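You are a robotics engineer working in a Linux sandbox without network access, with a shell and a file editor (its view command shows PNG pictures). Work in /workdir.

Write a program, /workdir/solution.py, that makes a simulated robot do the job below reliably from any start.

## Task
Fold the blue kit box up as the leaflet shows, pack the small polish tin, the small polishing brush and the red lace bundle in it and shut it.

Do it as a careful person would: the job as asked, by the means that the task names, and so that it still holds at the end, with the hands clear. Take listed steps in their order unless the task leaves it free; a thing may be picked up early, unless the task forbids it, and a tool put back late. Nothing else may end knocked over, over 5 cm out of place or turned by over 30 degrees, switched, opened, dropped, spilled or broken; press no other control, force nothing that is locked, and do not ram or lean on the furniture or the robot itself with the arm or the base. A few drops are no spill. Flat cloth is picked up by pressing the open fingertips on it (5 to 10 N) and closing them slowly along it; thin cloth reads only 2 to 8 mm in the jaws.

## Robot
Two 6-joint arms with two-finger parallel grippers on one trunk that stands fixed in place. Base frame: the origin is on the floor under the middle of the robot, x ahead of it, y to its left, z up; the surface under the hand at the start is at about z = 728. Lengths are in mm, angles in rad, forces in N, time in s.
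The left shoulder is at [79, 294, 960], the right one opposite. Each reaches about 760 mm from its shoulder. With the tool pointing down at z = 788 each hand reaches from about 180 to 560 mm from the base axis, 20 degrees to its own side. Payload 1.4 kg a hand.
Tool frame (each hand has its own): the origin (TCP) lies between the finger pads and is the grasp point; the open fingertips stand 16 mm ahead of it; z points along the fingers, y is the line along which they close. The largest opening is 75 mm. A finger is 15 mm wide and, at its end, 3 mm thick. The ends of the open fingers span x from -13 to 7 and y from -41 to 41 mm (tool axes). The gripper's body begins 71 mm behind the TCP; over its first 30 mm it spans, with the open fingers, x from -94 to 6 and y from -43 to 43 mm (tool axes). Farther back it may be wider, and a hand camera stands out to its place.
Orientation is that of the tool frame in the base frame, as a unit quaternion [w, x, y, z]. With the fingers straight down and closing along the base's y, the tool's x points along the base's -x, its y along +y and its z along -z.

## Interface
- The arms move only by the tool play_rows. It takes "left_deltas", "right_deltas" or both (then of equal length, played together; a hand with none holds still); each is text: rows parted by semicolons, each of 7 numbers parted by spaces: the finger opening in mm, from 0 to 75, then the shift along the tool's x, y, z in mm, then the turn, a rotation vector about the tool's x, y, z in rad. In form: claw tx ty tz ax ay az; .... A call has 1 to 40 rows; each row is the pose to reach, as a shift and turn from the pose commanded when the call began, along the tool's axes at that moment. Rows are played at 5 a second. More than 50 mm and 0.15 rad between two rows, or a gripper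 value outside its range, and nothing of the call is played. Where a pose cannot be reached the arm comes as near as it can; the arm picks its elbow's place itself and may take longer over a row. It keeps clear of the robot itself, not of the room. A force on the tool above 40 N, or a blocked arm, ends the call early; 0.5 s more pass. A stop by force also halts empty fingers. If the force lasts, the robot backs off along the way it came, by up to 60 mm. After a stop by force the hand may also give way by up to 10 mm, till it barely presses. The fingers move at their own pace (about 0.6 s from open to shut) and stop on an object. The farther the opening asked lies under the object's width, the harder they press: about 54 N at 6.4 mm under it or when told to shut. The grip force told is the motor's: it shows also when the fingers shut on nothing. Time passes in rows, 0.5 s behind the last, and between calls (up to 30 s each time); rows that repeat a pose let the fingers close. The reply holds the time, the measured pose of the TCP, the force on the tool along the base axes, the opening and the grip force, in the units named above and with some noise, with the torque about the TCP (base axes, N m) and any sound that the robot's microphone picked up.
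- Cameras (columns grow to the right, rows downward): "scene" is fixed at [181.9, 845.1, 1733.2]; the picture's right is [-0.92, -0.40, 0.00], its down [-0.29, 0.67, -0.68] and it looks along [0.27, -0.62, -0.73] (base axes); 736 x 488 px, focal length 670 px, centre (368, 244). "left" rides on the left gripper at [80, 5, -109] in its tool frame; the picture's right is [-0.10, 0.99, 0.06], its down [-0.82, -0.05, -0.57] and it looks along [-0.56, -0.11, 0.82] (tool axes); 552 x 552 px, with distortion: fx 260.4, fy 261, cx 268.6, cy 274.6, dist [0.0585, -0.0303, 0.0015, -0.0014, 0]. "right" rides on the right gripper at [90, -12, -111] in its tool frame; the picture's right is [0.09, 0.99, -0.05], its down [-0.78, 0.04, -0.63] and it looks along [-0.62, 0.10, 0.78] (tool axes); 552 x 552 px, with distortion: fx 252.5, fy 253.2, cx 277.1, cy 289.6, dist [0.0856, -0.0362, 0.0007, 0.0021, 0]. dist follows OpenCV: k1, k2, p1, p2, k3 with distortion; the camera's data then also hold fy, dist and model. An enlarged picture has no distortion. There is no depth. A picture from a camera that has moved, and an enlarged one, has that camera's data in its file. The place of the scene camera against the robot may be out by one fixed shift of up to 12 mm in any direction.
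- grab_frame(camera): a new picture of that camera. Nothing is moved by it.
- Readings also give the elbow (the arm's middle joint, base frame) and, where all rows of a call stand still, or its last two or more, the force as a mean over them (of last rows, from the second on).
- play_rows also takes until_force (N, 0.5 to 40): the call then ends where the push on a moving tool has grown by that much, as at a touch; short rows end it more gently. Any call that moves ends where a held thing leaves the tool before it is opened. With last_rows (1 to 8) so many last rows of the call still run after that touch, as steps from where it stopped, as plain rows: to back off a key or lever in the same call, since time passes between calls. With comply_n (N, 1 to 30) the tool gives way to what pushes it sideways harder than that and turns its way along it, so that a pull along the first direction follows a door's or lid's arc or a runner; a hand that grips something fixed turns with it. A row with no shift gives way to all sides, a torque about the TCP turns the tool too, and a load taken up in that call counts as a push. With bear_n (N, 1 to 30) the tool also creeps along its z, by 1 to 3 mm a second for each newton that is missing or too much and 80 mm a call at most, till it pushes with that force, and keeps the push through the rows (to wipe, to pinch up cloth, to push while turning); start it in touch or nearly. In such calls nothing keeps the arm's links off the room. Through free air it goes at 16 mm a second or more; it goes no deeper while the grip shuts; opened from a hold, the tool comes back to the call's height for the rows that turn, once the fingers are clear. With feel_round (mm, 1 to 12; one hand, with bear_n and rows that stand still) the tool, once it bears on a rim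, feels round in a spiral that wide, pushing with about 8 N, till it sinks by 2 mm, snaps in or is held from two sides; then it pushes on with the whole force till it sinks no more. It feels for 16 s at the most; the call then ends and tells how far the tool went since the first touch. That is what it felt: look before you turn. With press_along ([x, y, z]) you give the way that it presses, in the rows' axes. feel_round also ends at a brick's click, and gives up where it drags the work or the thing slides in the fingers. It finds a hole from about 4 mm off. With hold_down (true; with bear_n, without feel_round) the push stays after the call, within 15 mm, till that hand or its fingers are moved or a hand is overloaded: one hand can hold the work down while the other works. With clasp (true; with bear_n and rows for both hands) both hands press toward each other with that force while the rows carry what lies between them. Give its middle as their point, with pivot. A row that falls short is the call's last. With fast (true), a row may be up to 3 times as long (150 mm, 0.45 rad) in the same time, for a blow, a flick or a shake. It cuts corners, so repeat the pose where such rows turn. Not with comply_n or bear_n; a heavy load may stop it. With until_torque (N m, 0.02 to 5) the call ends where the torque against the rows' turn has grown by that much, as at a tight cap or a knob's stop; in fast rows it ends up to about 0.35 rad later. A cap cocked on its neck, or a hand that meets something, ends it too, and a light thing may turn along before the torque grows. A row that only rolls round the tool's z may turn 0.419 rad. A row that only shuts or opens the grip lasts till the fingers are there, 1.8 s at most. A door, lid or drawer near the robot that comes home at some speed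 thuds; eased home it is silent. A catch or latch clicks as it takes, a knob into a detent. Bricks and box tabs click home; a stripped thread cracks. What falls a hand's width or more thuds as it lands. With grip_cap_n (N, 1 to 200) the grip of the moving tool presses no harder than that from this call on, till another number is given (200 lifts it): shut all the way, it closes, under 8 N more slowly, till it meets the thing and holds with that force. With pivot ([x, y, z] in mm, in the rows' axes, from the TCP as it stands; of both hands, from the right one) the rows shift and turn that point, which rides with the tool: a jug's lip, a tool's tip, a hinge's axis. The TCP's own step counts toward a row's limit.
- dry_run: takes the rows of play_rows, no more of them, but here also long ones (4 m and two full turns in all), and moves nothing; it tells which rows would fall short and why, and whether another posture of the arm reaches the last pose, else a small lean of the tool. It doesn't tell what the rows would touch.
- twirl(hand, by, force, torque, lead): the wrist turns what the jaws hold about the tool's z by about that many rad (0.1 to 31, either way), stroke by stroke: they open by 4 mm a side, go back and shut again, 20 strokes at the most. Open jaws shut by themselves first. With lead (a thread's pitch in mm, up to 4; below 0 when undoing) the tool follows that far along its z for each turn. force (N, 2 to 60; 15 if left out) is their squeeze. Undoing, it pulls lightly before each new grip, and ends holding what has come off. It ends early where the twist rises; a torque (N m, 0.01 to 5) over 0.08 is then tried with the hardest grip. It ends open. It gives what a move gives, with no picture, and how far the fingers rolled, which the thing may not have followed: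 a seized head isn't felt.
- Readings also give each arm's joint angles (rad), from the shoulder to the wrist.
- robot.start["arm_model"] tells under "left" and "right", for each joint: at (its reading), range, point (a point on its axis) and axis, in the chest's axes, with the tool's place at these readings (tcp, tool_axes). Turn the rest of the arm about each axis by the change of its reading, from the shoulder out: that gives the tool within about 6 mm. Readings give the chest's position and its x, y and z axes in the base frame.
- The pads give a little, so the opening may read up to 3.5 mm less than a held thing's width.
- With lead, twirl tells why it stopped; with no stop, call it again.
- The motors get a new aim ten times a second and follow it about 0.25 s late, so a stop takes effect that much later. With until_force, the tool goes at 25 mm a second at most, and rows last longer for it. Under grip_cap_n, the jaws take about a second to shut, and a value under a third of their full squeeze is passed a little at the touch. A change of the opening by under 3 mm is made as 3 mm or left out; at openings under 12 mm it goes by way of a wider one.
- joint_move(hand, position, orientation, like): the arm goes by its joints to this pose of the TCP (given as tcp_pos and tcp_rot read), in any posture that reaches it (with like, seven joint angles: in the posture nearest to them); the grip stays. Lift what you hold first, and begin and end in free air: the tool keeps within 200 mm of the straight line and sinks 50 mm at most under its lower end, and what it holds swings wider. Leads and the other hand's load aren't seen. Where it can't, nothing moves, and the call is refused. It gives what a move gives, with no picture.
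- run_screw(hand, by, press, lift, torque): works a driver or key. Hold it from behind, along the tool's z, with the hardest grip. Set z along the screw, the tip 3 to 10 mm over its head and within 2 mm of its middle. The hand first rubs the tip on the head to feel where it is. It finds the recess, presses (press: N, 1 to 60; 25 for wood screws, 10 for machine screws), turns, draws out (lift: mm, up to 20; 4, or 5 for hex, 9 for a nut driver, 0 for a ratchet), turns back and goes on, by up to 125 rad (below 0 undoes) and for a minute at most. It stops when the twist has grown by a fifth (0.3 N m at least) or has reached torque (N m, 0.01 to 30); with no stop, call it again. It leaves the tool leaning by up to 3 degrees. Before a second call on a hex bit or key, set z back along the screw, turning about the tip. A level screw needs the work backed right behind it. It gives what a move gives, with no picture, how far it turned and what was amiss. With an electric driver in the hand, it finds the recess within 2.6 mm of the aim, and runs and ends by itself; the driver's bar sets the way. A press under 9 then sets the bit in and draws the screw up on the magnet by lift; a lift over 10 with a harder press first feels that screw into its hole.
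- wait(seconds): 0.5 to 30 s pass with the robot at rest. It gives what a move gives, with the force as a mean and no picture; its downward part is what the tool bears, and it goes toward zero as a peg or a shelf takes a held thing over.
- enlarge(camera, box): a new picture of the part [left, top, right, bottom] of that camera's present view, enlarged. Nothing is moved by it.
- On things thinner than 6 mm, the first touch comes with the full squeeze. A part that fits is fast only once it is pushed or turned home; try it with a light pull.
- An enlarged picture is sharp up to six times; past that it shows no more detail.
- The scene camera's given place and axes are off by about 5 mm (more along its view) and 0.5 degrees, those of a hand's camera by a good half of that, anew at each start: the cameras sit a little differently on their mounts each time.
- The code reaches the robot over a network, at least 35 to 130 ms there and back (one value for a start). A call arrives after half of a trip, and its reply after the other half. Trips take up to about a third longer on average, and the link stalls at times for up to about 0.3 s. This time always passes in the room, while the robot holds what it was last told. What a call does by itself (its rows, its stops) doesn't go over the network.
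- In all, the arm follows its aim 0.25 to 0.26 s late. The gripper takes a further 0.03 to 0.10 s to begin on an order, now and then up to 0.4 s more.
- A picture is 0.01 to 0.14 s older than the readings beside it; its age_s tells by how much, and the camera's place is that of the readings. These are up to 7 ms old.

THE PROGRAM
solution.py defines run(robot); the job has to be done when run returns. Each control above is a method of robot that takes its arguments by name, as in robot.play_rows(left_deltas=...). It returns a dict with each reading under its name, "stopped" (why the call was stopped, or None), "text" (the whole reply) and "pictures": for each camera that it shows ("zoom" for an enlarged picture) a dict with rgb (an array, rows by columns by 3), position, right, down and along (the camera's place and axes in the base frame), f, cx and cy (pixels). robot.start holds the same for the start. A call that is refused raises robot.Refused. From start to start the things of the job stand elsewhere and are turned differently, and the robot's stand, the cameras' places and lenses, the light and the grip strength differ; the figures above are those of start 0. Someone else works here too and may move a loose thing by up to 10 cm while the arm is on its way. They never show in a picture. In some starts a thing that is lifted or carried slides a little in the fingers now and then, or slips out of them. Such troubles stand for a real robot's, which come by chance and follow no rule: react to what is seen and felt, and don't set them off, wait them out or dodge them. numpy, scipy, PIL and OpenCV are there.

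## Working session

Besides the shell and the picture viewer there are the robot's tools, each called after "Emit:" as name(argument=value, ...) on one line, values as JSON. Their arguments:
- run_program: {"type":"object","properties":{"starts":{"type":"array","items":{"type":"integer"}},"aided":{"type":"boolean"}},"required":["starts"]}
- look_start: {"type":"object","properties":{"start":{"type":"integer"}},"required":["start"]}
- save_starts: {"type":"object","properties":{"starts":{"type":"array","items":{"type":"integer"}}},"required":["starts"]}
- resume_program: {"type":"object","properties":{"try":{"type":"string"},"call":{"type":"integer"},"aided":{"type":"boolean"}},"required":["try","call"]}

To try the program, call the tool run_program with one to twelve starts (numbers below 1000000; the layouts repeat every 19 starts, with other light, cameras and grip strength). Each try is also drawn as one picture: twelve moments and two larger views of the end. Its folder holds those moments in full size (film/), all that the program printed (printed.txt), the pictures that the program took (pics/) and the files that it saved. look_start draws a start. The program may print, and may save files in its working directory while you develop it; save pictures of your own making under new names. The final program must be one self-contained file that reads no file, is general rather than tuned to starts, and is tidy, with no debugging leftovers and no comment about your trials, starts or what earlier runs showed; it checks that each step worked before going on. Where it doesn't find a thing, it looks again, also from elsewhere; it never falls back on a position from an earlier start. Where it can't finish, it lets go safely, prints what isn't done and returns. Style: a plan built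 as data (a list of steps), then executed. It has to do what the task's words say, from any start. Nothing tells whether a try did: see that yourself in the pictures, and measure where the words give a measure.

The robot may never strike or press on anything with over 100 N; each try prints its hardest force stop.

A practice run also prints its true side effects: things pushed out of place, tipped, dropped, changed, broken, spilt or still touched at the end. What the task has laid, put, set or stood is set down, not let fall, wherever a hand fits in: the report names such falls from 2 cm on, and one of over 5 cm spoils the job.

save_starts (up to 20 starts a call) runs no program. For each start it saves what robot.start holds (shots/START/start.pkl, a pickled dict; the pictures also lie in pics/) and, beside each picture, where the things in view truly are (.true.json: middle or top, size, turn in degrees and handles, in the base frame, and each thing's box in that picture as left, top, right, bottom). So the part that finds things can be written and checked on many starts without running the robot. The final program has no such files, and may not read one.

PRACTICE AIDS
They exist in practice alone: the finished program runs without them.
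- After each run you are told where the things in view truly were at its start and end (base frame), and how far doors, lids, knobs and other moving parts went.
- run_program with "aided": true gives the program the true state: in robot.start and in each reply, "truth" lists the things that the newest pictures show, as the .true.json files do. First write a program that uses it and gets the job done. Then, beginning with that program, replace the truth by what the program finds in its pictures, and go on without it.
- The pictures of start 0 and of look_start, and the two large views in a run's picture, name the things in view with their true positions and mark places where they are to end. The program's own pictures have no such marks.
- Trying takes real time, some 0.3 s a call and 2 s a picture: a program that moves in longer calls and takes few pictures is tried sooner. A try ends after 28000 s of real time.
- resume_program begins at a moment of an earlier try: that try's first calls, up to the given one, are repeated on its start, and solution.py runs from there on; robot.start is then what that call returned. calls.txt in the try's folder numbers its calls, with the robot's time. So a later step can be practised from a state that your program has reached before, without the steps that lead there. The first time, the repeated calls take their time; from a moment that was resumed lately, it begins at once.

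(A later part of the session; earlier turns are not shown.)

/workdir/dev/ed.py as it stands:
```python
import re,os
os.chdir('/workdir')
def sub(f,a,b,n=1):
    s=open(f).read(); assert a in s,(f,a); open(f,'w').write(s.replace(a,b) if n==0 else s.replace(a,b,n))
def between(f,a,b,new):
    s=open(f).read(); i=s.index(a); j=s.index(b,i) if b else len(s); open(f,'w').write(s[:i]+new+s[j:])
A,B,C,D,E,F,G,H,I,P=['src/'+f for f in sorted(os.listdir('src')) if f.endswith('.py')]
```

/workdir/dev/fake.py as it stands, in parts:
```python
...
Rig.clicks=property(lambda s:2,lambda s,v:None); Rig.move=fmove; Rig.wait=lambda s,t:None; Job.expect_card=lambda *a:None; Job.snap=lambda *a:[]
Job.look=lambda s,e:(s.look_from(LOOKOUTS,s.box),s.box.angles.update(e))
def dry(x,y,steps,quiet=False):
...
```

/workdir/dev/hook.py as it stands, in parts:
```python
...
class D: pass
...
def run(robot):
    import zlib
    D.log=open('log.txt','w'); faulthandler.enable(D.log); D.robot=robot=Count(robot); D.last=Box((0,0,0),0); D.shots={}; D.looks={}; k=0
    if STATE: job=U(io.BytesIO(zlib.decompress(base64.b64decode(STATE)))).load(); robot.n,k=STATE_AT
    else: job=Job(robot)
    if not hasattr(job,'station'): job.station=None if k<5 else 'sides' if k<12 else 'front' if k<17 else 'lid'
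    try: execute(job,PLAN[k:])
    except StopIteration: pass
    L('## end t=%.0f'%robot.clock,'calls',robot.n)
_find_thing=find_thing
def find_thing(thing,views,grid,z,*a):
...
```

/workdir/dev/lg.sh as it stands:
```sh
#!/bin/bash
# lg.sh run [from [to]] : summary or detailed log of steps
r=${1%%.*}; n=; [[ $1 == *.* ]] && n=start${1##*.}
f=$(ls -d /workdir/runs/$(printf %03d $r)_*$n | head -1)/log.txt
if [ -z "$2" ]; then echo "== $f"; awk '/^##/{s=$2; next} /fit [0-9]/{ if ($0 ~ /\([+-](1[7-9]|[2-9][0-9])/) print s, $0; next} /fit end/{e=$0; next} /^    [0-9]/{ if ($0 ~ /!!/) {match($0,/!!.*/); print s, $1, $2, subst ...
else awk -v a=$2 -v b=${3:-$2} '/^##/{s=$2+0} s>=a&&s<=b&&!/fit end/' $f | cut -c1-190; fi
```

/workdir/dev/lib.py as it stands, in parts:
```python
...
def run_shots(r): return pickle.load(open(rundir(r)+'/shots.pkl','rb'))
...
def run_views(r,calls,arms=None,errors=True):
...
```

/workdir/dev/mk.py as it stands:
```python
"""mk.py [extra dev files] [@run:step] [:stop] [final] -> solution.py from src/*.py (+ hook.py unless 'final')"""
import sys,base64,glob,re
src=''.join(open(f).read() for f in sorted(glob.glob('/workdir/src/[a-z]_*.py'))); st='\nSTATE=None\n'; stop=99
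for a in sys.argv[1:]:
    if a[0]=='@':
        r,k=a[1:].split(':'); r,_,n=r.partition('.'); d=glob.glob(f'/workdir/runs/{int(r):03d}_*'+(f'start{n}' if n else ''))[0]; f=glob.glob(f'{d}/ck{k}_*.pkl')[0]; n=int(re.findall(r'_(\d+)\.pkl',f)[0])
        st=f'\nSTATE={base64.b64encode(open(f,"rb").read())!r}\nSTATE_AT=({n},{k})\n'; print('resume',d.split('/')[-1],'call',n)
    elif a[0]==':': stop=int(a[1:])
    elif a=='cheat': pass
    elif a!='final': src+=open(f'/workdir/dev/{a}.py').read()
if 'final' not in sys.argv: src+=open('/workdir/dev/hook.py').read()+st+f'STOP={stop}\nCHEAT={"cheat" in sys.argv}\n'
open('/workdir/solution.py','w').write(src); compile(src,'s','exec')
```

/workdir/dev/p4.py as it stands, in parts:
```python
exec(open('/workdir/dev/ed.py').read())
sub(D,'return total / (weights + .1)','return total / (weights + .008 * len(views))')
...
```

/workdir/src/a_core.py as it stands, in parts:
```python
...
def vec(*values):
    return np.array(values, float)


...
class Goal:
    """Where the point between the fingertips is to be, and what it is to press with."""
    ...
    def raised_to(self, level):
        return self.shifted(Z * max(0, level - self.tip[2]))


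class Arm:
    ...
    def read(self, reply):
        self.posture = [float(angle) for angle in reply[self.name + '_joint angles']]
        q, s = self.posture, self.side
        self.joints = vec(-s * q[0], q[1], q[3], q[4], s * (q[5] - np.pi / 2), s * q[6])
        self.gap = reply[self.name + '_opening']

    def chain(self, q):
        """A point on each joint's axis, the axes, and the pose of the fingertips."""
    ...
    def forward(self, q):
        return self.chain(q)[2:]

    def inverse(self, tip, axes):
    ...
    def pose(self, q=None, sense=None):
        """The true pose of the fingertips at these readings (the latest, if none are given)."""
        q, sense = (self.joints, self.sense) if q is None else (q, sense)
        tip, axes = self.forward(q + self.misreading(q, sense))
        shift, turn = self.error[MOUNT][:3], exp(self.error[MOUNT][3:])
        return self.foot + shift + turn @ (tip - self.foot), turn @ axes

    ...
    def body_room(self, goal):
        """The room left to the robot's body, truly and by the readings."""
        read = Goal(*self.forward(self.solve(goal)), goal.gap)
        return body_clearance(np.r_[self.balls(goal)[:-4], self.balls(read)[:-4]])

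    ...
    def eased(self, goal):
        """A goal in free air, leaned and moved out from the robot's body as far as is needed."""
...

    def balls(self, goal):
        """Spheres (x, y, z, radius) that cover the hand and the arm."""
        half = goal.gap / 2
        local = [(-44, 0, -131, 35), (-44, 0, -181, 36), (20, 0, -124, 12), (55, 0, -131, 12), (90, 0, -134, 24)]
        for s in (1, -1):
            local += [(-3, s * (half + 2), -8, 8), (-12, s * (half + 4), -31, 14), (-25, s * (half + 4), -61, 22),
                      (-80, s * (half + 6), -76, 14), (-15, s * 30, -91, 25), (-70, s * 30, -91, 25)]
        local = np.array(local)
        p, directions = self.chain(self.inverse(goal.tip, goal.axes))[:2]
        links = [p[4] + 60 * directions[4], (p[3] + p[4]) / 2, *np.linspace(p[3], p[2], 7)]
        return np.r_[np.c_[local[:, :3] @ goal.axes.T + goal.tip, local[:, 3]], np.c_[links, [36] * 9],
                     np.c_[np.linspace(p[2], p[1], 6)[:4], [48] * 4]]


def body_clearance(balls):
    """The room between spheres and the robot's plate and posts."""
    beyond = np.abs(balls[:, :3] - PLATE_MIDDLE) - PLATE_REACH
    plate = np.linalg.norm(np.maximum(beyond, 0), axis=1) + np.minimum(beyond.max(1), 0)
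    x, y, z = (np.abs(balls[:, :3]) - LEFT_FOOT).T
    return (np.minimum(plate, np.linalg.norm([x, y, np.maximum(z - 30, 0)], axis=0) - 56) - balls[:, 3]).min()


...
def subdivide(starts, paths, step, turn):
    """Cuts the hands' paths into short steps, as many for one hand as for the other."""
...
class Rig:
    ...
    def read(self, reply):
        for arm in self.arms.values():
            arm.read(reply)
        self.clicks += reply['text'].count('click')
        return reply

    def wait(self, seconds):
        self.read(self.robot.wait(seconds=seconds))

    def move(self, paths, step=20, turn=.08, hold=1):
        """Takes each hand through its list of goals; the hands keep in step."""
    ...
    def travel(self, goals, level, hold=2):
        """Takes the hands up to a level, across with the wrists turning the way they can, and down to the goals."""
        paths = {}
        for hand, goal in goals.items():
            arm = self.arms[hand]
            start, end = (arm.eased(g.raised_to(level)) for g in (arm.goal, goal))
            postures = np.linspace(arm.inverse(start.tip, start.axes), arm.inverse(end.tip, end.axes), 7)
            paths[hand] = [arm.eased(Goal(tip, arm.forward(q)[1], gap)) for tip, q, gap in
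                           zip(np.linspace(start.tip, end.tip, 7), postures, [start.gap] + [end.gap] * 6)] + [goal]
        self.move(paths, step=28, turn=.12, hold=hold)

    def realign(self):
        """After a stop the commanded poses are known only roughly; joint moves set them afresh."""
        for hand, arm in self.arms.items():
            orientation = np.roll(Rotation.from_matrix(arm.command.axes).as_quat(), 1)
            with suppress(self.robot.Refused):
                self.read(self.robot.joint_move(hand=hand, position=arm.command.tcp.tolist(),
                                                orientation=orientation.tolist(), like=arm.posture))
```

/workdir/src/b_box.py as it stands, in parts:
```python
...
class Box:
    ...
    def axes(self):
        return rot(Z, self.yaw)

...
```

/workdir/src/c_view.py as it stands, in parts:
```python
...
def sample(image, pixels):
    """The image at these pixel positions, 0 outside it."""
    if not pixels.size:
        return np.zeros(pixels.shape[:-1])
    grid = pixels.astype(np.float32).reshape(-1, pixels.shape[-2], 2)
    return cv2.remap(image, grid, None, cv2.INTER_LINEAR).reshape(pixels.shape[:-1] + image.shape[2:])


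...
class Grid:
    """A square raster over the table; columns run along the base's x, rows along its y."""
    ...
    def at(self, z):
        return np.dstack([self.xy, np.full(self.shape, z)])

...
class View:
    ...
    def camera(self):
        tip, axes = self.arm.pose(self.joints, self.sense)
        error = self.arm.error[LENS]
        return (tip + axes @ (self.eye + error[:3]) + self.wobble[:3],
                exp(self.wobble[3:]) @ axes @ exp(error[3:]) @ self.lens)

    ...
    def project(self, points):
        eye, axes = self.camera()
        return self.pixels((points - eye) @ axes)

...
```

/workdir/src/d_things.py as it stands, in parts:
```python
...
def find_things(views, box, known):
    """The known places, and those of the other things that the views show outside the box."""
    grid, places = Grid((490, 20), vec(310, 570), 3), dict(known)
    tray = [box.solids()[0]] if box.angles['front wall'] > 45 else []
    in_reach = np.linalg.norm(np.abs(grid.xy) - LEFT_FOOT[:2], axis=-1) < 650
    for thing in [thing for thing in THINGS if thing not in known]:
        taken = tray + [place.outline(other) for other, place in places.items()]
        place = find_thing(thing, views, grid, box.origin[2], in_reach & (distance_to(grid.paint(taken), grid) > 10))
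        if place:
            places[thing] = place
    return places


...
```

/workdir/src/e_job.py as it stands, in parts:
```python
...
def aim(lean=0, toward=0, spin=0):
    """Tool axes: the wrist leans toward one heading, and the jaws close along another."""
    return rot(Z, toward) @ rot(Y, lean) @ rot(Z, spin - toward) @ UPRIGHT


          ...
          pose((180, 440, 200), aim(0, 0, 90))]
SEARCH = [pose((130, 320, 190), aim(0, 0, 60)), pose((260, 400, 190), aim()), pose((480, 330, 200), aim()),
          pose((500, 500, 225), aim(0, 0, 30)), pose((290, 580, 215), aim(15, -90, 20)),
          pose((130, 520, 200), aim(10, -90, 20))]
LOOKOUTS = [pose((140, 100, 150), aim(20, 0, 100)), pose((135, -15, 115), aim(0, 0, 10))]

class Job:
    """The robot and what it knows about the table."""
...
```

```bash
cd /workdir; cat > /tmp/e.py <<'EOF'
exec(open('/workdir/dev/ed.py').read())
between(A,"        paths = {}\n        for hand, goal in goals.items():","    def realign",'''        starts, ways = {}, {}
        for hand, goal in goals.items():
            arm = self.arms[hand]
            start, end = (arm.eased(g.raised_to(level)) for g in (arm.goal, goal))
            postures = np.linspace(arm.inverse(start.tip, start.axes), arm.inverse(end.tip, end.axes), 4)[1:]
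            starts[hand] = start
            ways[hand] = [arm.eased(Goal(tip, arm.forward(q)[1], end.gap))
                          for tip, q in zip(np.linspace(start.tip, end.tip, 4)[1:], postures)]
        self.move({hand: [starts[hand], *map(self.arms[hand].eased, way), goals[hand]]
                   for hand, way in subdivide(starts, ways, 28, .12).items()}, step=28, turn=.12, hold=hold)

''')
between(A,"    def balls(self","def body_clearance",'''    def balls(self, goal, upper_arm=True):
        """Spheres (x, y, z, radius) that cover the hand and the arm."""
        half = goal.gap / 2
        local = [(-44, 0, -131, 35), (-44, 0, -181, 36), (20, 0, -124, 12), (55, 0, -131, 12), (90, 0, -134, 24)]
        for s in (1, -1):
            local += [(-3, s * (half + 2), -8, 8), (-12, s * (half + 4), -31, 14), (-25, s * (half + 4), -61, 22),
                      (-80, s * (half + 6), -76, 14), (-15, s * 30, -91, 25), (-70, s * 30, -91, 25)]
        local = np.array(local)
        p, directions = self.chain(self.inverse(goal.tip, goal.axes))[:2]
        links = [p[4] + 60 * directions[4], (p[3] + p[4]) / 2, *np.linspace(p[3], p[2], 7)]
        balls = np.r_[np.c_[local[:, :3] @ goal.axes.T + goal.tip, local[:, 3]], np.c_[links, [36] * 9]]
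        return np.r_[balls, np.c_[np.linspace(p[2], p[1], 6)[:4], [48] * 4]] if upper_arm else balls


''')
sub(A,"np.r_[self.balls(goal)[:-4], self.balls(read)[:-4]]","np.r_[self.balls(goal, upper_arm=False), self.balls(read, upper_arm=False)]")
sub(D,"Grid((490, 20), vec(310, 570), 3)","Grid((450, 20), vec(350, 570), 3)")
EOF
python3 /tmp/e.py; cd dev; python3 t48.py "
for x,y in [(220,425),(143,465),(125,440),(150,400),(130,400),(170,350),(110,520),(165,370)]: trial(TIN,x,y,0)"; ls ../runs/091_start320/pics | awk -F_ '$1>=395 && $1<=437 && /png/' | tr '\n' ' '; cat util.py
```

```text
tin 220 425 0 | l 90 0 0 steep 0.91 off 12 1.9s | 
tin 143 465 0 | l 120 0 0 steep 0.91 off 12 1.9s | 
tin 125 440 0 | l 90 20 0 steep 0.98 off  5 2.1s | seen:7 b11;
tin 150 400 0 | l 30 30 0 steep 1.00 off  4 2.0s | seen:7 b10; take_h:118 b5; move_t:138 b8;
tin 130 400 0 | l 60 30 0 steep 1.00 off  9 2.3s | seen:7 b10; take_h:114 b2; take_h:118 b-2; move_t:138 b-4;
tin 170 350 0 | l 0 20 -10 steep 0.98 off  7 2.1s | 
tin 110 520 0 | l 30 0 0 steep 0.91 off 12 1.9s | 
tin 165 370 0 | l 0 20 0 steep 0.99 off  7 2.0s | 
395_left.png 396_right.png 398_left.png 399_right.png 415_left.png 416_right.png 418_left.png 419_right.png 433_left.png 434_right.png 436_left.png 437_right.png import json, numpy as np, cv2
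from PIL import Image
def load(p):
    p=p[:-4] if p.endswith('.png') else p
    d=json.load(open(p+'.json')); d['rgb']=np.array(Image.open(p+'.png').convert('RGB')); return d
def project(pic,P):
    P=np.asarray(P,float); d=P-np.array(pic['position'])
    z=d@np.array(pic['along']); x=d@np.array(pic['right'])/z; y=d@np.array(pic['down'])/z
    if pic.get('dist') is not None:
        k1,k2,p1,p2,k3=pic['dist']; r2=x*x+y*y; g=1+k1*r2+k2*r2**2+k3*r2**3
        x,y=x*g+2*p1*x*y+p2*(r2+2*x*x), y*g+p1*(r2+2*y*y)+2*p2*x*y
    return np.stack([pic['cx']+pic['f']*x,pic['cy']+pic.get('fy',pic['f'])*y],-1)
def rect(pic,c,yaw,xr,yr,s):
    a=np.radians(yaw); ex=np.array([np.cos(a),np.sin(a),0]); ey=np.array([-np.sin(a),np.cos(a),0])
    X,Y=np.meshgrid(np.arange(xr[0],xr[1],1/s),np.arange(yr[1],yr[0],-1/s))
    uv=project(pic,np.array(c)+X[...,None]*ex+Y[...,None]*ey).astype(np.float32)
    return cv2.remap(pic['rgb'],uv[...,0]-.5,uv[...,1]-.5,cv2.INTER_CUBIC)
def sheet(files,out,cols=3,scale=1.0,crop=None):
    ims=[Image.open(f).convert('RGB') if isinstance(f,str) else Image.fromarray(f) for f in files]
    if crop: ims=[i.crop(crop) for i in ims]
    ims=[i.resize((int(i.size[0]*scale),int(i.size[1]*scale)),Image.LANCZOS) for i in ims]
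    w=max(i.size[0] for i in ims);h=max(i.size[1] for i in ims)
    W=Image.new('RGB',(cols*w,h*((len(ims)+cols-1)//cols)))
    for k,i in enumerate(ims): W.paste(i,((k%cols)*w,(k//cols)*h))
    W.save(out)
```

```bash
cd /workdir/dev; cat > t49.py <<'EOF'
exec(open('/workdir/dev/lib.py').read())
S=run_shots('89'); N=[n for n in S if n>=449][:24]; arms,V=run_views('89',N)
g=Grid((450,20),vec(350,570),2); z=V[0].box.origin[2]; P=g.at(z+16); out=[]
def weight(v):
    eye=v.camera()[0]; free=cv2.erode(sample(v.free,v.project(P)),cv2.getStructuringElement(2,(31,31)))>.5
    for lev in (767,849):
        q=eye+(P-eye)*(eye[2]-lev)/(eye[2]-z-16); free&=cv2.dilate(np.uint8((q[...,0]<148)&(abs(q[...,1])<416)),np.ones((25,25)))==0
    return np.clip((eye[2]-z)/np.linalg.norm(eye-g.at(z),axis=-1)-.55,0,1)**2*5*free
W=np.array([weight(v) for v in V]); C=np.array([sample(v.rgb,v.project(P)) for v in V])
for s in (slice(0,12),slice(12,24)):
    w=W[s].max(0); out.append(cv2.applyColorMap(np.uint8(np.clip(w,0,1)*255),cv2.COLORMAP_JET)[...,::-1].copy())
    out.append(np.uint8(np.take_along_axis(C[s],W[s].argmax(0)[None,...,None],0)[0]*(w>0)[...,None]).copy())
for o in out:
    for x in range(100,800,100): o[:,int((x-100)/2)]=255
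    for y in range(-500,600,100): o[int((y+550)/2)]=255
Image.fromarray(np.hstack(out)).save('../pics/s.png')
EOF
python3 t49.py
```

```text
(no output)
```

View /workdir/pics/s.png

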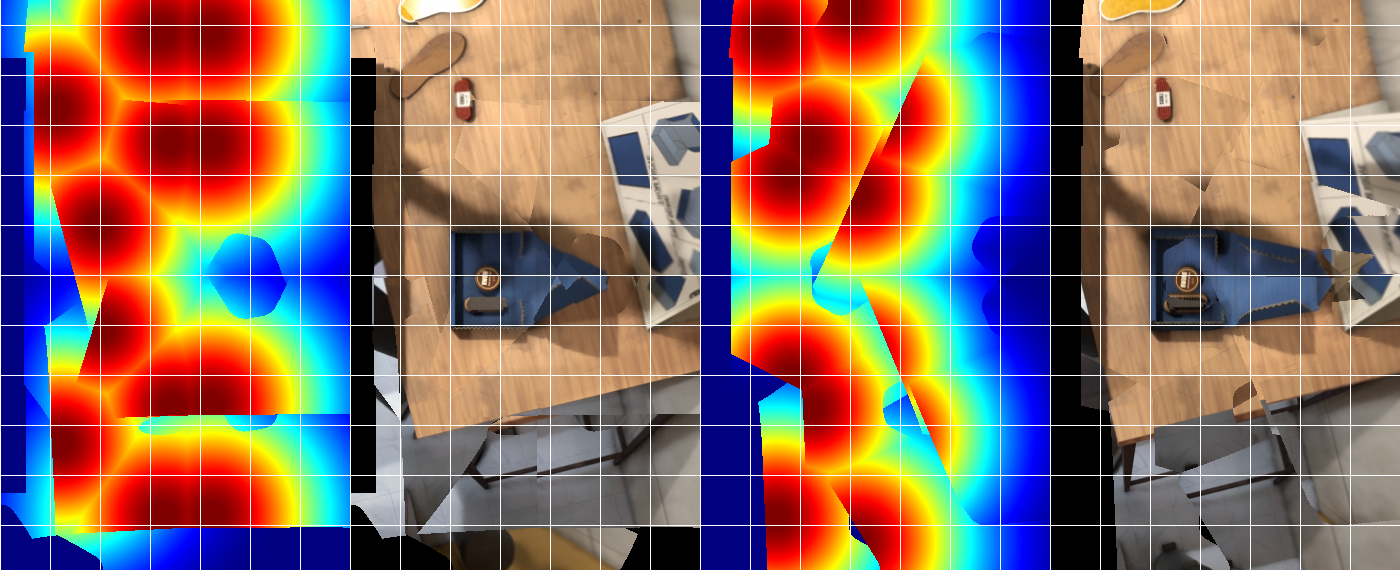

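```bash
cd /workdir; cat > /tmp/e.py <<'EOF'
exec(open('/workdir/dev/ed.py').read())
between(E,"SEARCH = ","LOOKOUTS",'''SEARCH = [pose((130, 320, 190), aim(0, 0, 60)), pose((260, 400, 190), aim()), pose((480, 330, 200), aim()),
          pose((480, 210, 190), aim(0, 0, 70)), pose((500, 500, 225), aim(0, 0, 30)),
          pose((290, 580, 215), aim(15, -90, 20)), pose((130, 520, 200), aim(10, -90, 20))]
''')
sub('dev/hook.py',"    else: job=Job(robot)\n","""    else: job=Job(robot)
    if RESYNC:
        D.job=job; job.rig.wait(.5)
        for arm in job.arms.values(): arm.command=Goal(*arm.forward(arm.joints),arm.gap); arm.goal=Goal(*arm.pose(),arm.gap)
        job.rig.realign()
""")
sub('dev/mk.py',"a=='cheat'","a in('cheat','resync')")
sub('dev/mk.py','''CHEAT={"cheat" in sys.argv}''','''RESYNC={"resync" in sys.argv}\\nCHEAT={"cheat" in sys.argv}''')
EOF
python3 /tmp/e.py; cd dev; python3 t48.py "
job=Job(FR); TH=TIN
for a in job.arms.values(): a.error=a.error*0
for g in SURVEY+SEARCH:
    REC.clear(); job.look_from([g],TABLE_FRAME); a=job.arms[LEFT]; print(a.goal.tip,a.goal.tip+a.goal.axes@CAMERA,a.joints,'%.0f %.0f %.2f'%(*REC[0][2:4],REC[0][4].max()))
"; cd ..; python3 dev/mk.py
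```

```text
[380. 130. 920.] [ 300.1  100.9 1046. ] [-0.4  0.5  1.4  1.3  0.   0.8] 150 146 -0.27
[300. 330. 930.] [ 215.  330. 1056.] [ 0.1  0.1  1.9  1.2 -0.  -0.1] 150 90 -0.27
[420. 400. 955.] [ 420.  485. 1081.] [ 0.2  0.4  1.4  1.3 -0.  -1.7] 510 90 -0.18
[550. 400. 960.] [ 517.4  485.  1081.7] [ 0.1  0.6  1.   1.2 -0.  -1.7] 521 153 -0.18
[550. 180. 950.] [ 517.4  265.  1071.7] [-0.4  0.8  0.8  1.3  0.1 -1.2] 160 162 -0.24
[440. 180. 930.] [ 440.  265. 1056.] [-0.4  0.6  1.2  1.3 -0.  -1.2] 152 160 -0.19
[320. 130. 920.] [ 277.5  203.6 1046. ] [-0.6  0.3  1.6  1.2 -0.  -0.4] 41 151 -0.19
[400. 260. 920.] [ 315.  260. 1046.] [-0.1  0.4  1.4  1.2 -0.   0.1] 41 151 -0.28
[330. 480. 930.] [ 245.  480. 1056.] [ 0.5  0.4  1.5  1.2  0.  -0.5] 410 151 -0.28
[210. 480. 920.] [ 180.9  559.9 1046. ] [ 0.7 -0.2  2.2  1.2  0.  -1.9] 461 99 -0.13
[500. 500. 955.] [ 402.9  533.8 1067. ] [ 0.4  0.8  0.7  1.4  0.  -0.9] 461 99 -0.11
[580. 290. 945.] [ 460.3  319.6 1033.9] [-0.   0.9  0.6  1.3  0.  -0.3] 427 167 -0.11
[520. 130. 930.] [ 409.3  163.1 1028.7] [-0.4  0.9  0.7  1.3  0.1  0. ] 114 169 -0.23
```

Emit:
run_program(starts=[316,317,320], aided=true)

```text
start 316: the program ran to its end; ended at 1387 s after 605 calls; force stops 0; side effects: none; picture: runs/093_start316/film.png
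truly, at the start (base frame, mm): blue kit box middle [472.0, 213.0, 732.0], turned 98.0 degrees; small polish tin middle [265.0, 370.0, 740.0], turned 9.0 degrees; blue kit box inside top [471.0, 212.0, 733.0], turned 98.0 degrees; small polishing brush middle [424.0, -132.0, 741.0], turned 9.0 degrees; red lace bundle middle [535.0, 427.0, 739.0], turned -36.0 degrees; blue kit box left lid wing middle [313.0, 81.0, 732.0], turned to 0.0 degrees (shut 90.0, open 0.0); blue kit box right back ear middle [368.0, 318.0, 732.0], turned to 0.0 degrees (shut 90.0, open 0.0); blue kit box right lid wing middle [283.0, 296.0, 732.0], turned to 0.0 degrees (shut 90.0, open 0.0); blue kit box left back ear middle [401.0, 83.0, 732.0], turned to 0.0 degrees (shut 90.0, open 0.0); blue kit box right side middle [456.0, 331.0, 732.0], turned to 0.0 degrees (shut 90.0, open 0.0); blue kit box lid flap middle [222.0, 178.0, 732.0], turned to 0.0 degrees (shut 90.0, open 0.0); blue kit box lid middle [301.0, 189.0, 732.0], turned to -0.0 degrees (shut 90.0, open 0.0); blue kit box back wall middle [384.0, 200.0, 732.0], turned to -0.0 degrees (shut 90.0, open 0.0); blue kit box left side middle [489.0, 94.0, 732.0], turned to 0.0 degrees (shut 90.0, open 0.0); blue kit box right front ear middle [547.0, 343.0, 732.0], turned to -0.0 degrees (shut 90.0, open 0.0); blue kit box front wall middle [561.0, 225.0, 732.0], turned to -0.0 degrees (shut 90.0, open 0.0)
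truly, at the end (base frame, mm): blue kit box middle [392.0, 11.0, 732.0], turned -90.0 degrees; blue kit box inside top [393.0, 11.0, 733.0], turned -90.0 degrees; red lock pin middle [313.0, -345.0, 739.0], turned -48.0 degrees; shaped foam pad middle [464.0, -251.0, 735.0], turned 33.0 degrees; small white sole middle [519.0, -337.0, 735.0], turned 22.0 degrees; cross beam middle [401.0, -546.0, 746.0], turned -86.0 degrees; blue kit box left side middle [391.0, 108.0, 755.0], turned to 89.5 degrees (shut 90.0, open 0.0); blue kit box left lid wing middle [396.0, 101.0, 758.0], turned to 96.5 degrees (shut 90.0, open 0.0); blue kit box left front ear middle [328.0, 79.0, 755.0], turned to 89.6 degrees (shut 90.0, open 0.0); blue kit box right side middle [392.0, -86.0, 755.0], turned to 89.5 degrees (shut 90.0, open 0.0); blue kit box right lid wing middle [397.0, -79.0, 758.0], turned to 98.8 degrees (shut 90.0, open 0.0); blue kit box wall top middle [328.0, 10.0, 777.0], turned to 88.1 degrees (shut 90.0, open 0.0); blue kit box front wall middle [325.0, 10.0, 755.0], turned to 89.3 degrees (shut 90.0, open 0.0); blue kit box lid flap middle [336.0, 10.0, 755.0], turned to 85.2 degrees (shut 90.0, open 0.0); blue kit box lid middle [399.0, 11.0, 775.0], turned to 94.4 degrees (shut 90.0, open 0.0); blue kit box back wall middle [459.0, 11.0, 755.0], turned to 87.3 degrees (shut 90.0, open 0.0)
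truly, parts that move: blue kit box left lid wing turns from 90 (shut) to 0 (open) degrees: 0 at the start, 0 to 167.6 on the way, 96.5 at the end; blue kit box right back ear turns from 90 (shut) to 0 (open) degrees: 0 at the start, -21.9 to 156.2 on the way, 89.4 at the end; blue kit box right lid wing turns from 90 (shut) to 0 (open) degrees: 0 at the start, 0 to 172 on the way, 98.8 at the end; blue kit box left back ear turns from 90 (shut) to 0 (open) degrees: 0 at the start, -29.8 to 157.1 on the way, 89.4 at the end; blue kit box right side turns from 90 (shut) to 0 (open) degrees: 0 at the start, 0 to 143.9 on the way, 89.5 at the end; blue kit box lid flap turns from 90 (shut) to 0 (open) degrees: 0 at the start, 0 to 109.3 on the way, 85.2 at the end; blue kit box lid turns from 90 (shut) to 0 (open) degrees: -0 at the start, -2.1 to 94.4 on the way, 94.4 at the end; blue kit box back wall turns from 90 (shut) to 0 (open) degrees: -0 at the start, -0.3 to 90.6 on the way, 87.3 at the end
raise the back wall and fold the flap in: the flap stands at 124 degrees
raise the back wall and fold the flap in: the right jaws read 0.0 mm where they should hold 3 mm of card
raise the back wall and fold the flap in: the flap stands at 124 degrees
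raise the back wall and fold the flap in: the right jaws read 0.0 mm where they should hold 3 mm of card
The box is folded, packed and shut.

start 317: the program ran to its end; ended at 1366 s after 580 calls; force stops 0; side effects: none; picture: runs/093_start317/film.png
truly, at the start (base frame, mm): blue kit box middle [421.0, 99.0, 728.0], turned -144.0 degrees; small polish tin middle [624.0, 235.0, 736.0], turned -142.0 degrees; blue kit box inside top [422.0, 98.0, 729.0], turned -144.0 degrees; small polishing brush middle [331.0, -139.0, 737.0], turned -26.0 degrees; red lace bundle middle [494.0, 296.0, 735.0], turned 109.0 degrees; blue kit box right back ear middle [377.0, -43.0, 728.0], turned to 0.0 degrees (shut 90.0, open 0.0); blue kit box right side middle [324.0, 29.0, 728.0], turned to 0.0 degrees (shut 90.0, open 0.0); blue kit box right lid wing middle [437.0, -107.0, 728.0], turned to 0.0 degrees (shut 90.0, open 0.0); blue kit box inner wall middle [337.0, 213.0, 728.0], turned to 0.0 degrees (shut 90.0, open 0.0); blue kit box back wall middle [473.0, 27.0, 728.0], turned to -0.0 degrees (shut 90.0, open 0.0); blue kit box wall top middle [352.0, 192.0, 728.0], turned to -0.0 degrees (shut 90.0, open 0.0); blue kit box right front ear middle [270.0, 103.0, 728.0], turned to -0.0 degrees (shut 90.0, open 0.0); blue kit box front wall middle [368.0, 171.0, 728.0], turned to -0.0 degrees (shut 90.0, open 0.0); blue kit box lid middle [523.0, -40.0, 728.0], turned to -0.0 degrees (shut 90.0, open 0.0); blue kit box left front ear middle [462.0, 244.0, 728.0], turned to -0.0 degrees (shut 90.0, open 0.0); blue kit box lid flap middle [570.0, -105.0, 728.0], turned to 0.0 degrees (shut 90.0, open 0.0)
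truly, at the end (base frame, mm): blue kit box middle [383.0, 11.0, 728.0], turned -88.0 degrees; blue kit box inside top [385.0, 11.0, 729.0], turned -88.0 degrees; small white sole middle [399.0, -447.0, 731.0], turned -47.0 degrees; shaped foam pad middle [469.0, -333.0, 731.0], turned -12.0 degrees; red lock pin middle [286.0, -530.0, 735.0], turned -90.0 degrees; blue kit box left side middle [379.0, 108.0, 751.0], turned to 89.2 degrees (shut 90.0, open 0.0); blue kit box left lid wing middle [383.0, 102.0, 755.0], turned to 96.2 degrees (shut 90.0, open 0.0); blue kit box right side middle [386.0, -85.0, 751.0], turned to 90.0 degrees (shut 90.0, open 0.0); blue kit box right lid wing middle [390.0, -77.0, 755.0], turned to 100.0 degrees (shut 90.0, open 0.0); blue kit box left front ear middle [317.0, 77.0, 751.0], turned to 89.6 degrees (shut 90.0, open 0.0); blue kit box wall top middle [319.0, 9.0, 773.0], turned to 89.2 degrees (shut 90.0, open 0.0); blue kit box lid middle [389.0, 12.0, 772.0], turned to 92.7 degrees (shut 90.0, open 0.0); blue kit box lid flap middle [327.0, 9.0, 753.0], turned to 87.1 degrees (shut 90.0, open 0.0); blue kit box front wall middle [316.0, 9.0, 751.0], turned to 89.3 degrees (shut 90.0, open 0.0); blue kit box back wall middle [450.0, 14.0, 751.0], turned to 88.3 degrees (shut 90.0, open 0.0); cross beam middle [350.0, -675.0, 742.0], turned -92.0 degrees
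truly, parts that move: blue kit box right back ear turns from 90 (shut) to 0 (open) degrees: 0 at the start, -27.9 to 157.7 on the way, 90 at the end; blue kit box right side turns from 90 (shut) to 0 (open) degrees: 0 at the start, 0 to 146.5 on the way, 90 at the end; blue kit box right lid wing turns from 90 (shut) to 0 (open) degrees: 0 at the start, 0 to 172 on the way, 100 at the end; blue kit box inner wall turns from 90 (shut) to 0 (open) degrees: 0 at the start, 0 to 109.5 on the way, 89.9 at the end; blue kit box back wall turns from 90 (shut) to 0 (open) degrees: -0 at the start, -0.4 to 90.6 on the way, 88.3 at the end; blue kit box wall top turns from 90 (shut) to 0 (open) degrees: -0 at the start, -0 to 98.6 on the way, 89.2 at the end; blue kit box right front ear turns from 90 (shut) to 0 (open) degrees: -0 at the start, -27.9 to 152.6 on the way, 89.6 at the end; blue kit box front wall turns from 90 (shut) to 0 (open) degrees: -0 at the start, -0 to 91 on the way, 89.3 at the end
set the polish tin out of the way: a move was cut short (stopped in row 6 (left hand): the held thing left the tool; the commanded pose is now the measured one)
The box is folded, packed and shut.

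start 320: the program ran to its end; ended at 1401 s after 620 calls; force stops 0; side effects: none; picture: runs/093_start320/film.png
truly, at the start (base frame, mm): blue kit box middle [328.0, 116.0, 731.0], turned -73.0 degrees; small polish tin middle [220.0, 425.0, 739.0], turned -59.0 degrees; blue kit box inside top [330.0, 116.0, 733.0], turned -73.0 degrees; small polishing brush middle [389.0, 404.0, 741.0], turned 5.0 degrees; red lace bundle middle [436.0, -64.0, 739.0], turned -164.0 degrees; blue kit box front wall middle [243.0, 89.0, 731.0], turned to -0.0 degrees (shut 90.0, open 0.0); blue kit box right front ear middle [276.0, -25.0, 731.0], turned to -0.0 degrees (shut 90.0, open 0.0); blue kit box wall top middle [218.0, 82.0, 731.0], turned to -0.0 degrees (shut 90.0, open 0.0); blue kit box inner wall middle [194.0, 74.0, 731.0], turned to 0.0 degrees (shut 90.0, open 0.0); blue kit box right side middle [363.0, 2.0, 731.0], turned to 0.0 degrees (shut 90.0, open 0.0); blue kit box left front ear middle [205.0, 202.0, 731.0], turned to -0.0 degrees (shut 90.0, open 0.0); blue kit box back wall middle [414.0, 142.0, 731.0], turned to -0.0 degrees (shut 90.0, open 0.0); blue kit box right back ear middle [448.0, 28.0, 731.0], turned to 0.0 degrees (shut 90.0, open 0.0); blue kit box left side middle [293.0, 230.0, 731.0], turned to 0.0 degrees (shut 90.0, open 0.0); blue kit box left back ear middle [378.0, 256.0, 731.0], turned to 0.0 degrees (shut 90.0, open 0.0); blue kit box lid middle [494.0, 167.0, 731.0], turned to -0.0 degrees (shut 90.0, open 0.0)
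truly, at the end (base frame, mm): blue kit box middle [350.0, 14.0, 731.0], turned -87.0 degrees; blue kit box inside top [352.0, 14.0, 733.0], turned -87.0 degrees; red lock pin middle [319.0, -390.0, 739.0], turned -60.0 degrees; small white sole middle [479.0, -324.0, 735.0], turned 18.0 degrees; shaped foam pad middle [442.0, -198.0, 735.0], turned -9.0 degrees; blue kit box left side middle [346.0, 110.0, 754.0], turned to 89.8 degrees (shut 90.0, open 0.0); blue kit box left lid wing middle [351.0, 104.0, 758.0], turned to 97.9 degrees (shut 90.0, open 0.0); cross beam middle [375.0, -559.0, 745.0], turned -80.0 degrees; blue kit box right side middle [355.0, -83.0, 754.0], turned to 89.5 degrees (shut 90.0, open 0.0); blue kit box left front ear middle [284.0, 79.0, 754.0], turned to 89.6 degrees (shut 90.0, open 0.0); blue kit box right lid wing middle [360.0, -76.0, 758.0], turned to 97.9 degrees (shut 90.0, open 0.0); blue kit box wall top middle [287.0, 11.0, 777.0], turned to 87.5 degrees (shut 90.0, open 0.0); blue kit box lid middle [357.0, 14.0, 774.0], turned to 94.5 degrees (shut 90.0, open 0.0); blue kit box inner wall middle [291.0, 11.0, 755.0], turned to 91.6 degrees (shut 90.0, open 0.0); blue kit box lid flap middle [295.0, 11.0, 754.0], turned to 85.1 degrees (shut 90.0, open 0.0); blue kit box front wall middle [283.0, 10.0, 754.0], turned to 89.3 degrees (shut 90.0, open 0.0)
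truly, parts that move: blue kit box front wall turns from 90 (shut) to 0 (open) degrees: -0 at the start, -0 to 90.7 on the way, 89.3 at the end; blue kit box right front ear turns from 90 (shut) to 0 (open) degrees: -0 at the start, -34.9 to 154.5 on the way, 89.6 at the end; blue kit box wall top turns from 90 (shut) to 0 (open) degrees: -0 at the start, -0 to 97.9 on the way, 87.5 at the end; blue kit box inner wall turns from 90 (shut) to 0 (open) degrees: 0 at the start, 0 to 110.1 on the way, 91.6 at the end; blue kit box right side turns from 90 (shut) to 0 (open) degrees: 0 at the start, 0 to 148.3 on the way, 89.5 at the end; blue kit box left front ear turns from 90 (shut) to 0 (open) degrees: -0 at the start, -38.3 to 152.4 on the way, 89.6 at the end; blue kit box back wall turns from 90 (shut) to 0 (open) degrees: -0 at the start, -0.3 to 90.6 on the way, 87.4 at the end; blue kit box right back ear turns from 90 (shut) to 0 (open) degrees: 0 at the start, -34.9 to 158.7 on the way, 89.4 at the end
pack the polish tin: a move was cut short (left hand out of reach, approached as far as the arm can: row 3 (row 3: the arm would meet the robot's body; short by 9.0 mm and 0.017 rad))
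pack the polish tin: a move was cut short (left hand out of reach, approached as far as the arm can: row 2 (row 2: the arm would meet the robot's body; short by 4.0 mm and 0.0 rad))
The box is folded, packed and shut.
```

```bash
cd /workdir; dev/lg.sh 93.320 21 | head -60; dev/lg.sh 93.316 20; dev/lg.sh 93.317 3
```

```text
## 21 pack the polish tin t=954 cpu 172 rss 320
    386 travel  l(140,99,150 lag 0,1,0 g0.0) r(140,100,149 lag 0,0,1 g0.0)
    389 travel  l(135,-15,116 lag 0,0,-1 g0.0) r(135,-15,116 lag 0,0,-1 g0.0)
  fit 391 [348.  21. 730.] -88.9 err [ 7.2 -4.6  1.2] -1.2 fw=89 wt=89 iw=90 bw=40 f=65 rs=90 rfe=90 rbe=90 rw=99 ls=90 lfe=90 lbe=89 lw=98(-3)
    392 travel  l(406,-118,67 lag 0,0,1 g74.8) r(348,-53,203 lag -2,-2,-5 g0.0)
  find polish tin 1 (array([240., 429.]), 2) ([220.0, 425.0, 739.0], -59.0) [20.  4.]
  >> left hand out of reach, approached as far as the arm can: row 3 (row 3: the arm would meet the robot's body; short by 9.0 mm and 0.017 rad)
    396 travel  l(406,-117,65 lag 0,0,0 g74.5)
pack the polish tin: a move was cut short (left hand out of reach, approached as far as the arm can: row 3 (row 3: the arm would meet the robot's body; short by 9.0 mm and 0.017 rad))
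    397 let_go  l(406,-117,65 lag 0,0,0 g74.5) r(348,-51,206 lag 0,-2,-3 g0.0)
    398 let_go  l(406,-117,65 lag 0,0,0 g74.5) r(348,-51,206 lag 0,-2,-3 g0.0)
    399 let_go  l(408,-115,103 lag -2,-1,-3 g74.8) r(348,-52,241 lag 0,-2,-3 g0.0)
    400 let_go  l(408,-115,103 lag -2,-1,-3 g74.8) r(348,-52,241 lag 0,-2,-3 g0.0)
    403 travel  l(140,101,151 lag 0,-1,-1 g0.0) r(139,103,150 lag 1,-3,0 g0.0)
    406 travel  l(134,-15,115 lag 1,0,0 g0.0) r(135,-14,116 lag 0,-1,-1 g0.0)
  fit 408 [348.  21. 730.] -88.9 err [ 6.8 -4.4  1.1] -1.1 fw=89 wt=89 iw=90 bw=40 f=65 rs=90 rfe=90 rbe=90 rw=99 ls=90 lfe=90 lbe=89 lw=98(-3)
    409 travel  l(138,101,152 lag 2,-1,-2 g0.0) r(139,102,152 lag 1,-2,-2 g0.0)
    412 travel  l(135,-16,115 lag 0,1,0 g0.0) r(134,-14,116 lag 1,-1,-1 g0.0)
  fit 414 [348.  21. 730.] -88.9 err [ 7.2 -4.5  1.1] -1.2 fw=89 wt=89 iw=90 bw=40 f=65 rs=90 rfe=90 rbe=90 rw=99 ls=90 lfe=90 lbe=89 lw=98
  find polish tin 4 None ([220.0, 425.0, 739.0], -59.0) None
    415 travel  l(113,24,190 lag 0,1,-1 g0.0) r(147,26,189 lag -1,-1,0 g0.0)
    418 travel  l(314,-54,200 lag -1,-1,-1 g0.0) r(348,-54,202 lag -1,-1,-3 g0.0)
    421 travel  l(384,64,223 lag -1,0,1 g0.0) r(418,67,223 lag -2,-2,1 g0.0)
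    424 travel  l(382,196,229 lag 1,-2,0 g0.0) r(416,196,229 lag 0,0,0 g0.0)
    427 travel  l(159,193,219 lag 4,2,0 g0.0) r(191,193,220 lag 5,2,-1 g0.0)
    430 travel  l(164,83,197 lag -1,1,2 g0.0) r(195,83,197 lag 1,2,2 g0.0)
  find polish tin 12 (array([237., 424.]), 4) ([220.0, 425.0, 739.0], -59.0) [17. -1.]
    433 travel  l(406,-120,66 lag 0,1,1 g75.0) r(346,-53,200 lag 1,-1,-1 g0.0)
  find polish tin 1 (array([240., 428.]), -4) ([220.0, 425.0, 739.0], -59.0) [20.  3.]
    435 travel  l(409,-118,51 lag 1,1,1 g75.0)
    436 take_hold  l(407,-121,1 lag 3,5,1 g74.8)
  >> left hand out of reach, approached as far as the arm can: row 2 (row 2: the arm would meet the robot's body; short by 4.0 mm and 0.0 rad)
    439 feel_tabl  l(406,-121,1 lag 1,1,0 g74.8)
pack the polish tin: a move was cut short (left hand out of reach, approached as far as the arm can: row 2 (row 2: the arm would meet the robot's body; short by 4.0 mm and 0.0 rad))
    440 let_go  l(407,-122,1 lag -1,0,0 g74.8) r(345,-53,200 lag 0,-1,0 g0.0)
    441 let_go  l(407,-122,1 lag -1,0,0 g74.8) r(345,-53,200 lag 0,-1,0 g0.0)
    442 let_go  l(406,-120,92 lag 0,-1,-2 g75.0) r(345,-54,237 lag 0,0,-2 g0.0)
    443 let_go  l(406,-120,92 lag 0,-1,-2 g75.0) r(345,-54,237 lag 0,0,-2 g0.0)
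    446 travel  l(142,100,150 lag -2,0,0 g0.0) r(141,100,148 lag -1,0,2 g0.0)
    449 travel  l(134,-14,115 lag 1,-1,0 g0.0) r(135,-15,114 lag 0,0,1 g0.0)
  fit 451 [348.  21. 730.] -88.9 err [ 7.  -4.5  1.1] -1.1 fw=89 wt=89 iw=90 bw=40 f=65 rs=90 rfe=90 rbe=90 rw=99 ls=90 lfe=90 lbe=89 lw=98
    452 travel  l(140,99,151 lag 0,1,-1 g0.0) r(140,100,148 lag 0,0,2 g0.0)
    455 travel  l(135,-15,115 lag 0,0,0 g0.0) r(135,-14,114 lag 0,-1,1 g0.0)
  fit 457 [348.  21. 730.] -88.9 err [ 7.2 -4.6  1.1] -1.2 fw=89 wt=89 iw=90 bw=40 f=65 rs=90 rfe=90 rbe=90 rw=99 ls=90 lfe=90 lbe=89 lw=98
  find polish tin 4 None ([220.0, 425.0, 739.0], -59.0) None
    458 travel  l(114,25,189 lag 0,0,0 g0.0) r(146,25,189 lag 0,0,0 g0.0)
    461 travel  l(316,-53,202 lag -2,-2,-3 g0.0) r(348,-58,202 lag -2,3,-3 g0.0)
    464 travel  l(383,64,224 lag 0,1,0 g0.0) r(417,66,225 lag -1,-1,-1 g0.0)
    467 travel  l(384,194,230 lag 0,1,-1 g0.0) r(415,194,231 lag 1,1,-2 g0.0)
    470 travel  l(159,193,219 lag 5,1,0 g0.0) r(193,194,220 lag 3,1,-2 g0.0)
    473 travel  l(164,83,197 lag -1,1,2 g0.0) r(195,85,198 lag 2,0,1 g0.0)
  find polish tin 12 (array([237., 424.]), 8) ([220.0, 425.0, 739.0], -59.0) [17. -1.]
    476 travel  l(404,-121,64 lag 1,2,3 g74.8) r(346,-55,201 lag 0,0,-2 g0.0)
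  find polish tin 1 (array([241., 428.]), -6) ([220.0, 425.0, 739.0], -59.0) [21.  3.]
    478 travel  l(408,-118,51 lag 2,3,1 g74.8)
    479 take_hold  l(406,-120,2 lag 4,5,0 g74.8)
    480 feel_tabl  l(407,-120,1 lag 3,5,-9 F 0,0,-2 g74.5)
    481 take_hold  l(412,-114,4 lag -3,-2,-2 g49.5)
    482 travel  l(173,-10,34 lag 3,-2,0 g49.5)
    483 travel  l(-1,1,74 lag 2,1,-3 g49.5)
## 20 raise the back wall and fold the flap in t=970 cpu 140 rss 312
    414 travel  l(49,-26,16 lag -4,4,4 g0.0) r(125,250,40 lag 1,3,6 g50.2)
    415 hold_down  l(55,-33,-2 lag -10,11,5 F 0,0,-24 g0.0) lF33
    416 raise_bac  r(48,251,48 lag 1,2,-1 g50.2) lF32
    417 raise_bac  r(31,18,183 lag -1,5,3 F 0,-1,0 g50.2) lF32 bw=90 l=10
    418 raise_bac  r(32,54,187 lag -2,-6,-5 g2.0) lF32 bw=87 f=4
    419 raise_bac  r(33,175,114 lag -3,3,5 g2.0) lF31 bw=22 l=25 f=109
    421 raise_bac  r(32,178,136 lag -2,-2,1 g2.0) lF33 bw=37 l=11 f=66
    422 raise_bac  r(32,177,136 lag -2,-1,2 g15.9) lF32 f=62
    423 raise_bac  r(113,157,192 lag -2,-4,-2 g15.9) lF31
    424 ease_off  l(43,-19,21 lag 2,-3,-3 g0.0)
    425 travel  l(141,101,150 lag -1,-1,0 g0.0) r(140,99,150 lag 0,1,0 g0.0) rbe=90
    428 travel  l(135,-16,115 lag 0,1,0 g0.0) r(136,-13,114 lag -1,-2,1 g0.0)
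  fit 430 [392.  13. 730.] -90.0 err [-0.4 -3.2  0.8] -0.5 fw=89 wt=90 iw=90 bw=38 l=10 f=62(+62) rs=89 rfe=90 rbe=90 rw=100(+3) ls=90 lfe=90 lbe=90 lw=97
raise the back wall and fold the flap in: the flap stands at 124 degrees
    431 let_go  l(135,-18,114 lag -1,1,1 g0.0) r(137,-15,114 lag -1,0,0 g0.0)
    432 let_go  l(135,-18,114 lag -1,1,1 g0.0) r(137,-15,114 lag -1,0,0 g0.0)
    433 let_go  l(134,-16,151 lag 1,-1,-1 g0.0) r(137,-15,150 lag -1,0,-1 g0.0)
    434 let_go  l(170,-18,149 lag 0,1,0 g0.0) r(171,-13,149 lag -1,-2,0 g0.0)
    437 travel  l(48,-27,16 lag -3,5,4 g0.0) r(126,223,111 lag -2,0,3 g49.6)
    438 hold_down  l(54,-34,-2 lag -9,12,5 F 0,0,-24 g0.0) lF31
    439 raise_bac  r(47,223,118 lag 2,0,-3 g49.6) lF31
    440 raise_bac  r(29,11,186 lag 1,12,1 F 0,-1,0 g49.6) lF31
    441 raise_bac  r(30,41,178 lag 0,6,4 g0.0) lF31
raise the back wall and fold the flap in: the right jaws read 0.0 mm where they should hold 3 mm of card
    442 let_go  l(48,-27,6 lag 6,-7,-7 g0.0) r(30,39,176 lag 0,2,2 g0.0)
    443 let_go  l(48,-27,6 lag 6,-7,-7 g0.0) r(30,39,176 lag 0,2,2 g0.0)
    444 let_go  l(63,-41,94 lag 2,-2,-4 g0.0) r(58,39,198 lag 0,0,0 g0.0)
    445 let_go  l(168,-42,93 lag 1,-1,-3 g0.0) r(171,39,194 lag -2,1,4 g0.0)
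    448 travel  l(140,102,153 lag 0,-2,-3 g0.0) r(140,98,149 lag 0,2,1 g0.0)
    451 travel  l(135,-16,115 lag 0,1,0 g0.0) r(136,-15,115 lag -1,0,0 g0.0)
  fit 453 [391.  13. 730.] -90.0 err [-0.3 -2.8  0.8] -0.5 fw=89 wt=90 iw=90 bw=38 l=9 f=62(+63) rs=89 rfe=90 rbe=90 rw=100 ls=90 lfe=90 lbe=90 lw=97
raise the back wall and fold the flap in: the flap stands at 124 degrees
    454 let_go  l(135,-17,116 lag 0,2,0 g0.0) r(136,-14,115 lag 0,1,0 g0.0)
    455 let_go  l(135,-17,116 lag 0,2,0 g0.0) r(136,-14,115 lag 0,1,0 g0.0)
    456 let_go  l(134,-14,151 lag 1,-1,-1 g0.0) r(137,-14,151 lag -1,0,0 g0.0)
    457 let_go  l(170,-15,152 lag 0,0,-2 g0.0) r(171,-13,149 lag -1,-1,1 g0.0)
    460 travel  l(47,-26,16 lag -2,4,4 g0.0) r(126,225,111 lag -1,1,0 g49.9)
    461 hold_down  l(54,-33,-2 lag -9,11,5 F 0,0,-24 g0.0) lF29
    462 raise_bac  r(48,226,113 lag 1,0,-2 g49.9) lF30
    463 raise_bac  r(30,10,187 lag 0,13,0 F 0,-1,0 g49.9) lF31
    464 raise_bac  r(30,43,180 lag 0,5,2 g0.0) lF30
raise the back wall and fold the flap in: the right jaws read 0.0 mm where they should hold 3 mm of card
    465 let_go  l(48,-25,6 lag 7,-7,-8 g0.0) r(30,42,177 lag 0,0,3 g0.0)
    466 let_go  l(48,-25,6 lag 7,-7,-8 g0.0) r(30,42,177 lag 0,0,3 g0.0)
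    467 let_go  l(64,-41,94 lag 2,-1,-4 g0.0) r(58,41,200 lag 0,0,-1 g0.0)
    468 let_go  l(169,-42,93 lag 0,0,-3 g0.0) r(171,42,197 lag -1,0,3 g0.0)
    471 travel  l(141,102,151 lag -1,-2,-1 g0.0) r(139,99,148 lag 1,1,2 g0.0)
    474 travel  l(135,-16,117 lag 0,1,-2 g0.0) r(135,-14,115 lag 0,-1,0 g0.0)
  fit 476 [390.  13. 730.] -90.0 err [-0.2 -2.4  0.8] -0.4 fw=89 wt=90 iw=90 bw=38 l=9 f=62 rs=89 rfe=90 rbe=89 rw=100 ls=90 lfe=90 lbe=90 lw=97
## 3 set the polish tin out of the way t=75 cpu 35 rss 319
    30 travel  l(209,-10,80 lag -1,1,2 g75.1) r(338,279,199 lag 0,0,-1 g0.0)
  find polish tin 1 (array([616., 226.]), 8) ([624.0, 235.0, 736.0], -142.0) [-8. -9.]
    32 travel  l(248,15,54 lag 0,0,-2 g75.1)
    33 take_hold  l(247,15,3 lag 1,0,-1 g75.1)
    34 feel_tabl  l(245,12,-7 lag 3,3,-1 F 0,0,-1 g74.8)
    35 take_hold  l(245,12,-7 lag 3,3,1 g49.6)
  >> stopped in row 6 (left hand): the held thing left the tool; the commanded pose is now the measured one
    38 travel  l(238,-38,28 lag 0,0,1 g0.0)
set the polish tin out of the way: a move was cut short (stopped in row 6 (left hand): the held thing left the tool; the commanded pose is now the measured one)
    40 let_go  l(238,-38,29 lag 0,0,-1 g0.0) r(338,279,199 lag -1,0,-1 g0.0)
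    41 let_go  l(238,-38,29 lag 0,0,-1 g0.0) r(338,279,199 lag -1,0,-1 g0.0)
    42 let_go  l(225,-49,88 lag -1,0,2 g0.0) r(338,279,234 lag 0,0,0 g0.0)
    43 let_go  l(225,-49,88 lag -1,0,2 g0.0) r(338,279,234 lag 0,0,0 g0.0)
    46 travel  l(-6,-47,189 lag 1,-1,-1 g0.0) r(157,161,189 lag 0,3,-1 g0.0)
    49 travel  l(47,-257,199 lag -1,-1,-1 g0.0) r(337,282,199 lag 0,-2,-1 g0.0)
    52 travel  l(184,-244,222 lag 0,-1,1 g0.0) r(282,407,223 lag -1,-1,0 g0.0)
    55 travel  l(291,-169,230 lag 0,0,-1 g0.0) r(176,482,229 lag -1,0,0 g0.0)
    58 travel  l(159,13,219 lag 3,-3,-1 g0.0) r(46,302,220 lag 1,1,-2 g0.0)
    61 travel  l(73,-55,196 lag 0,1,2 g0.0) r(137,239,196 lag 0,0,2 g0.0)
  find polish tin 12 (array([615., 242.]), -4) ([623.0, 250.0, 736.0], -165.0) [-8. -8.]
```

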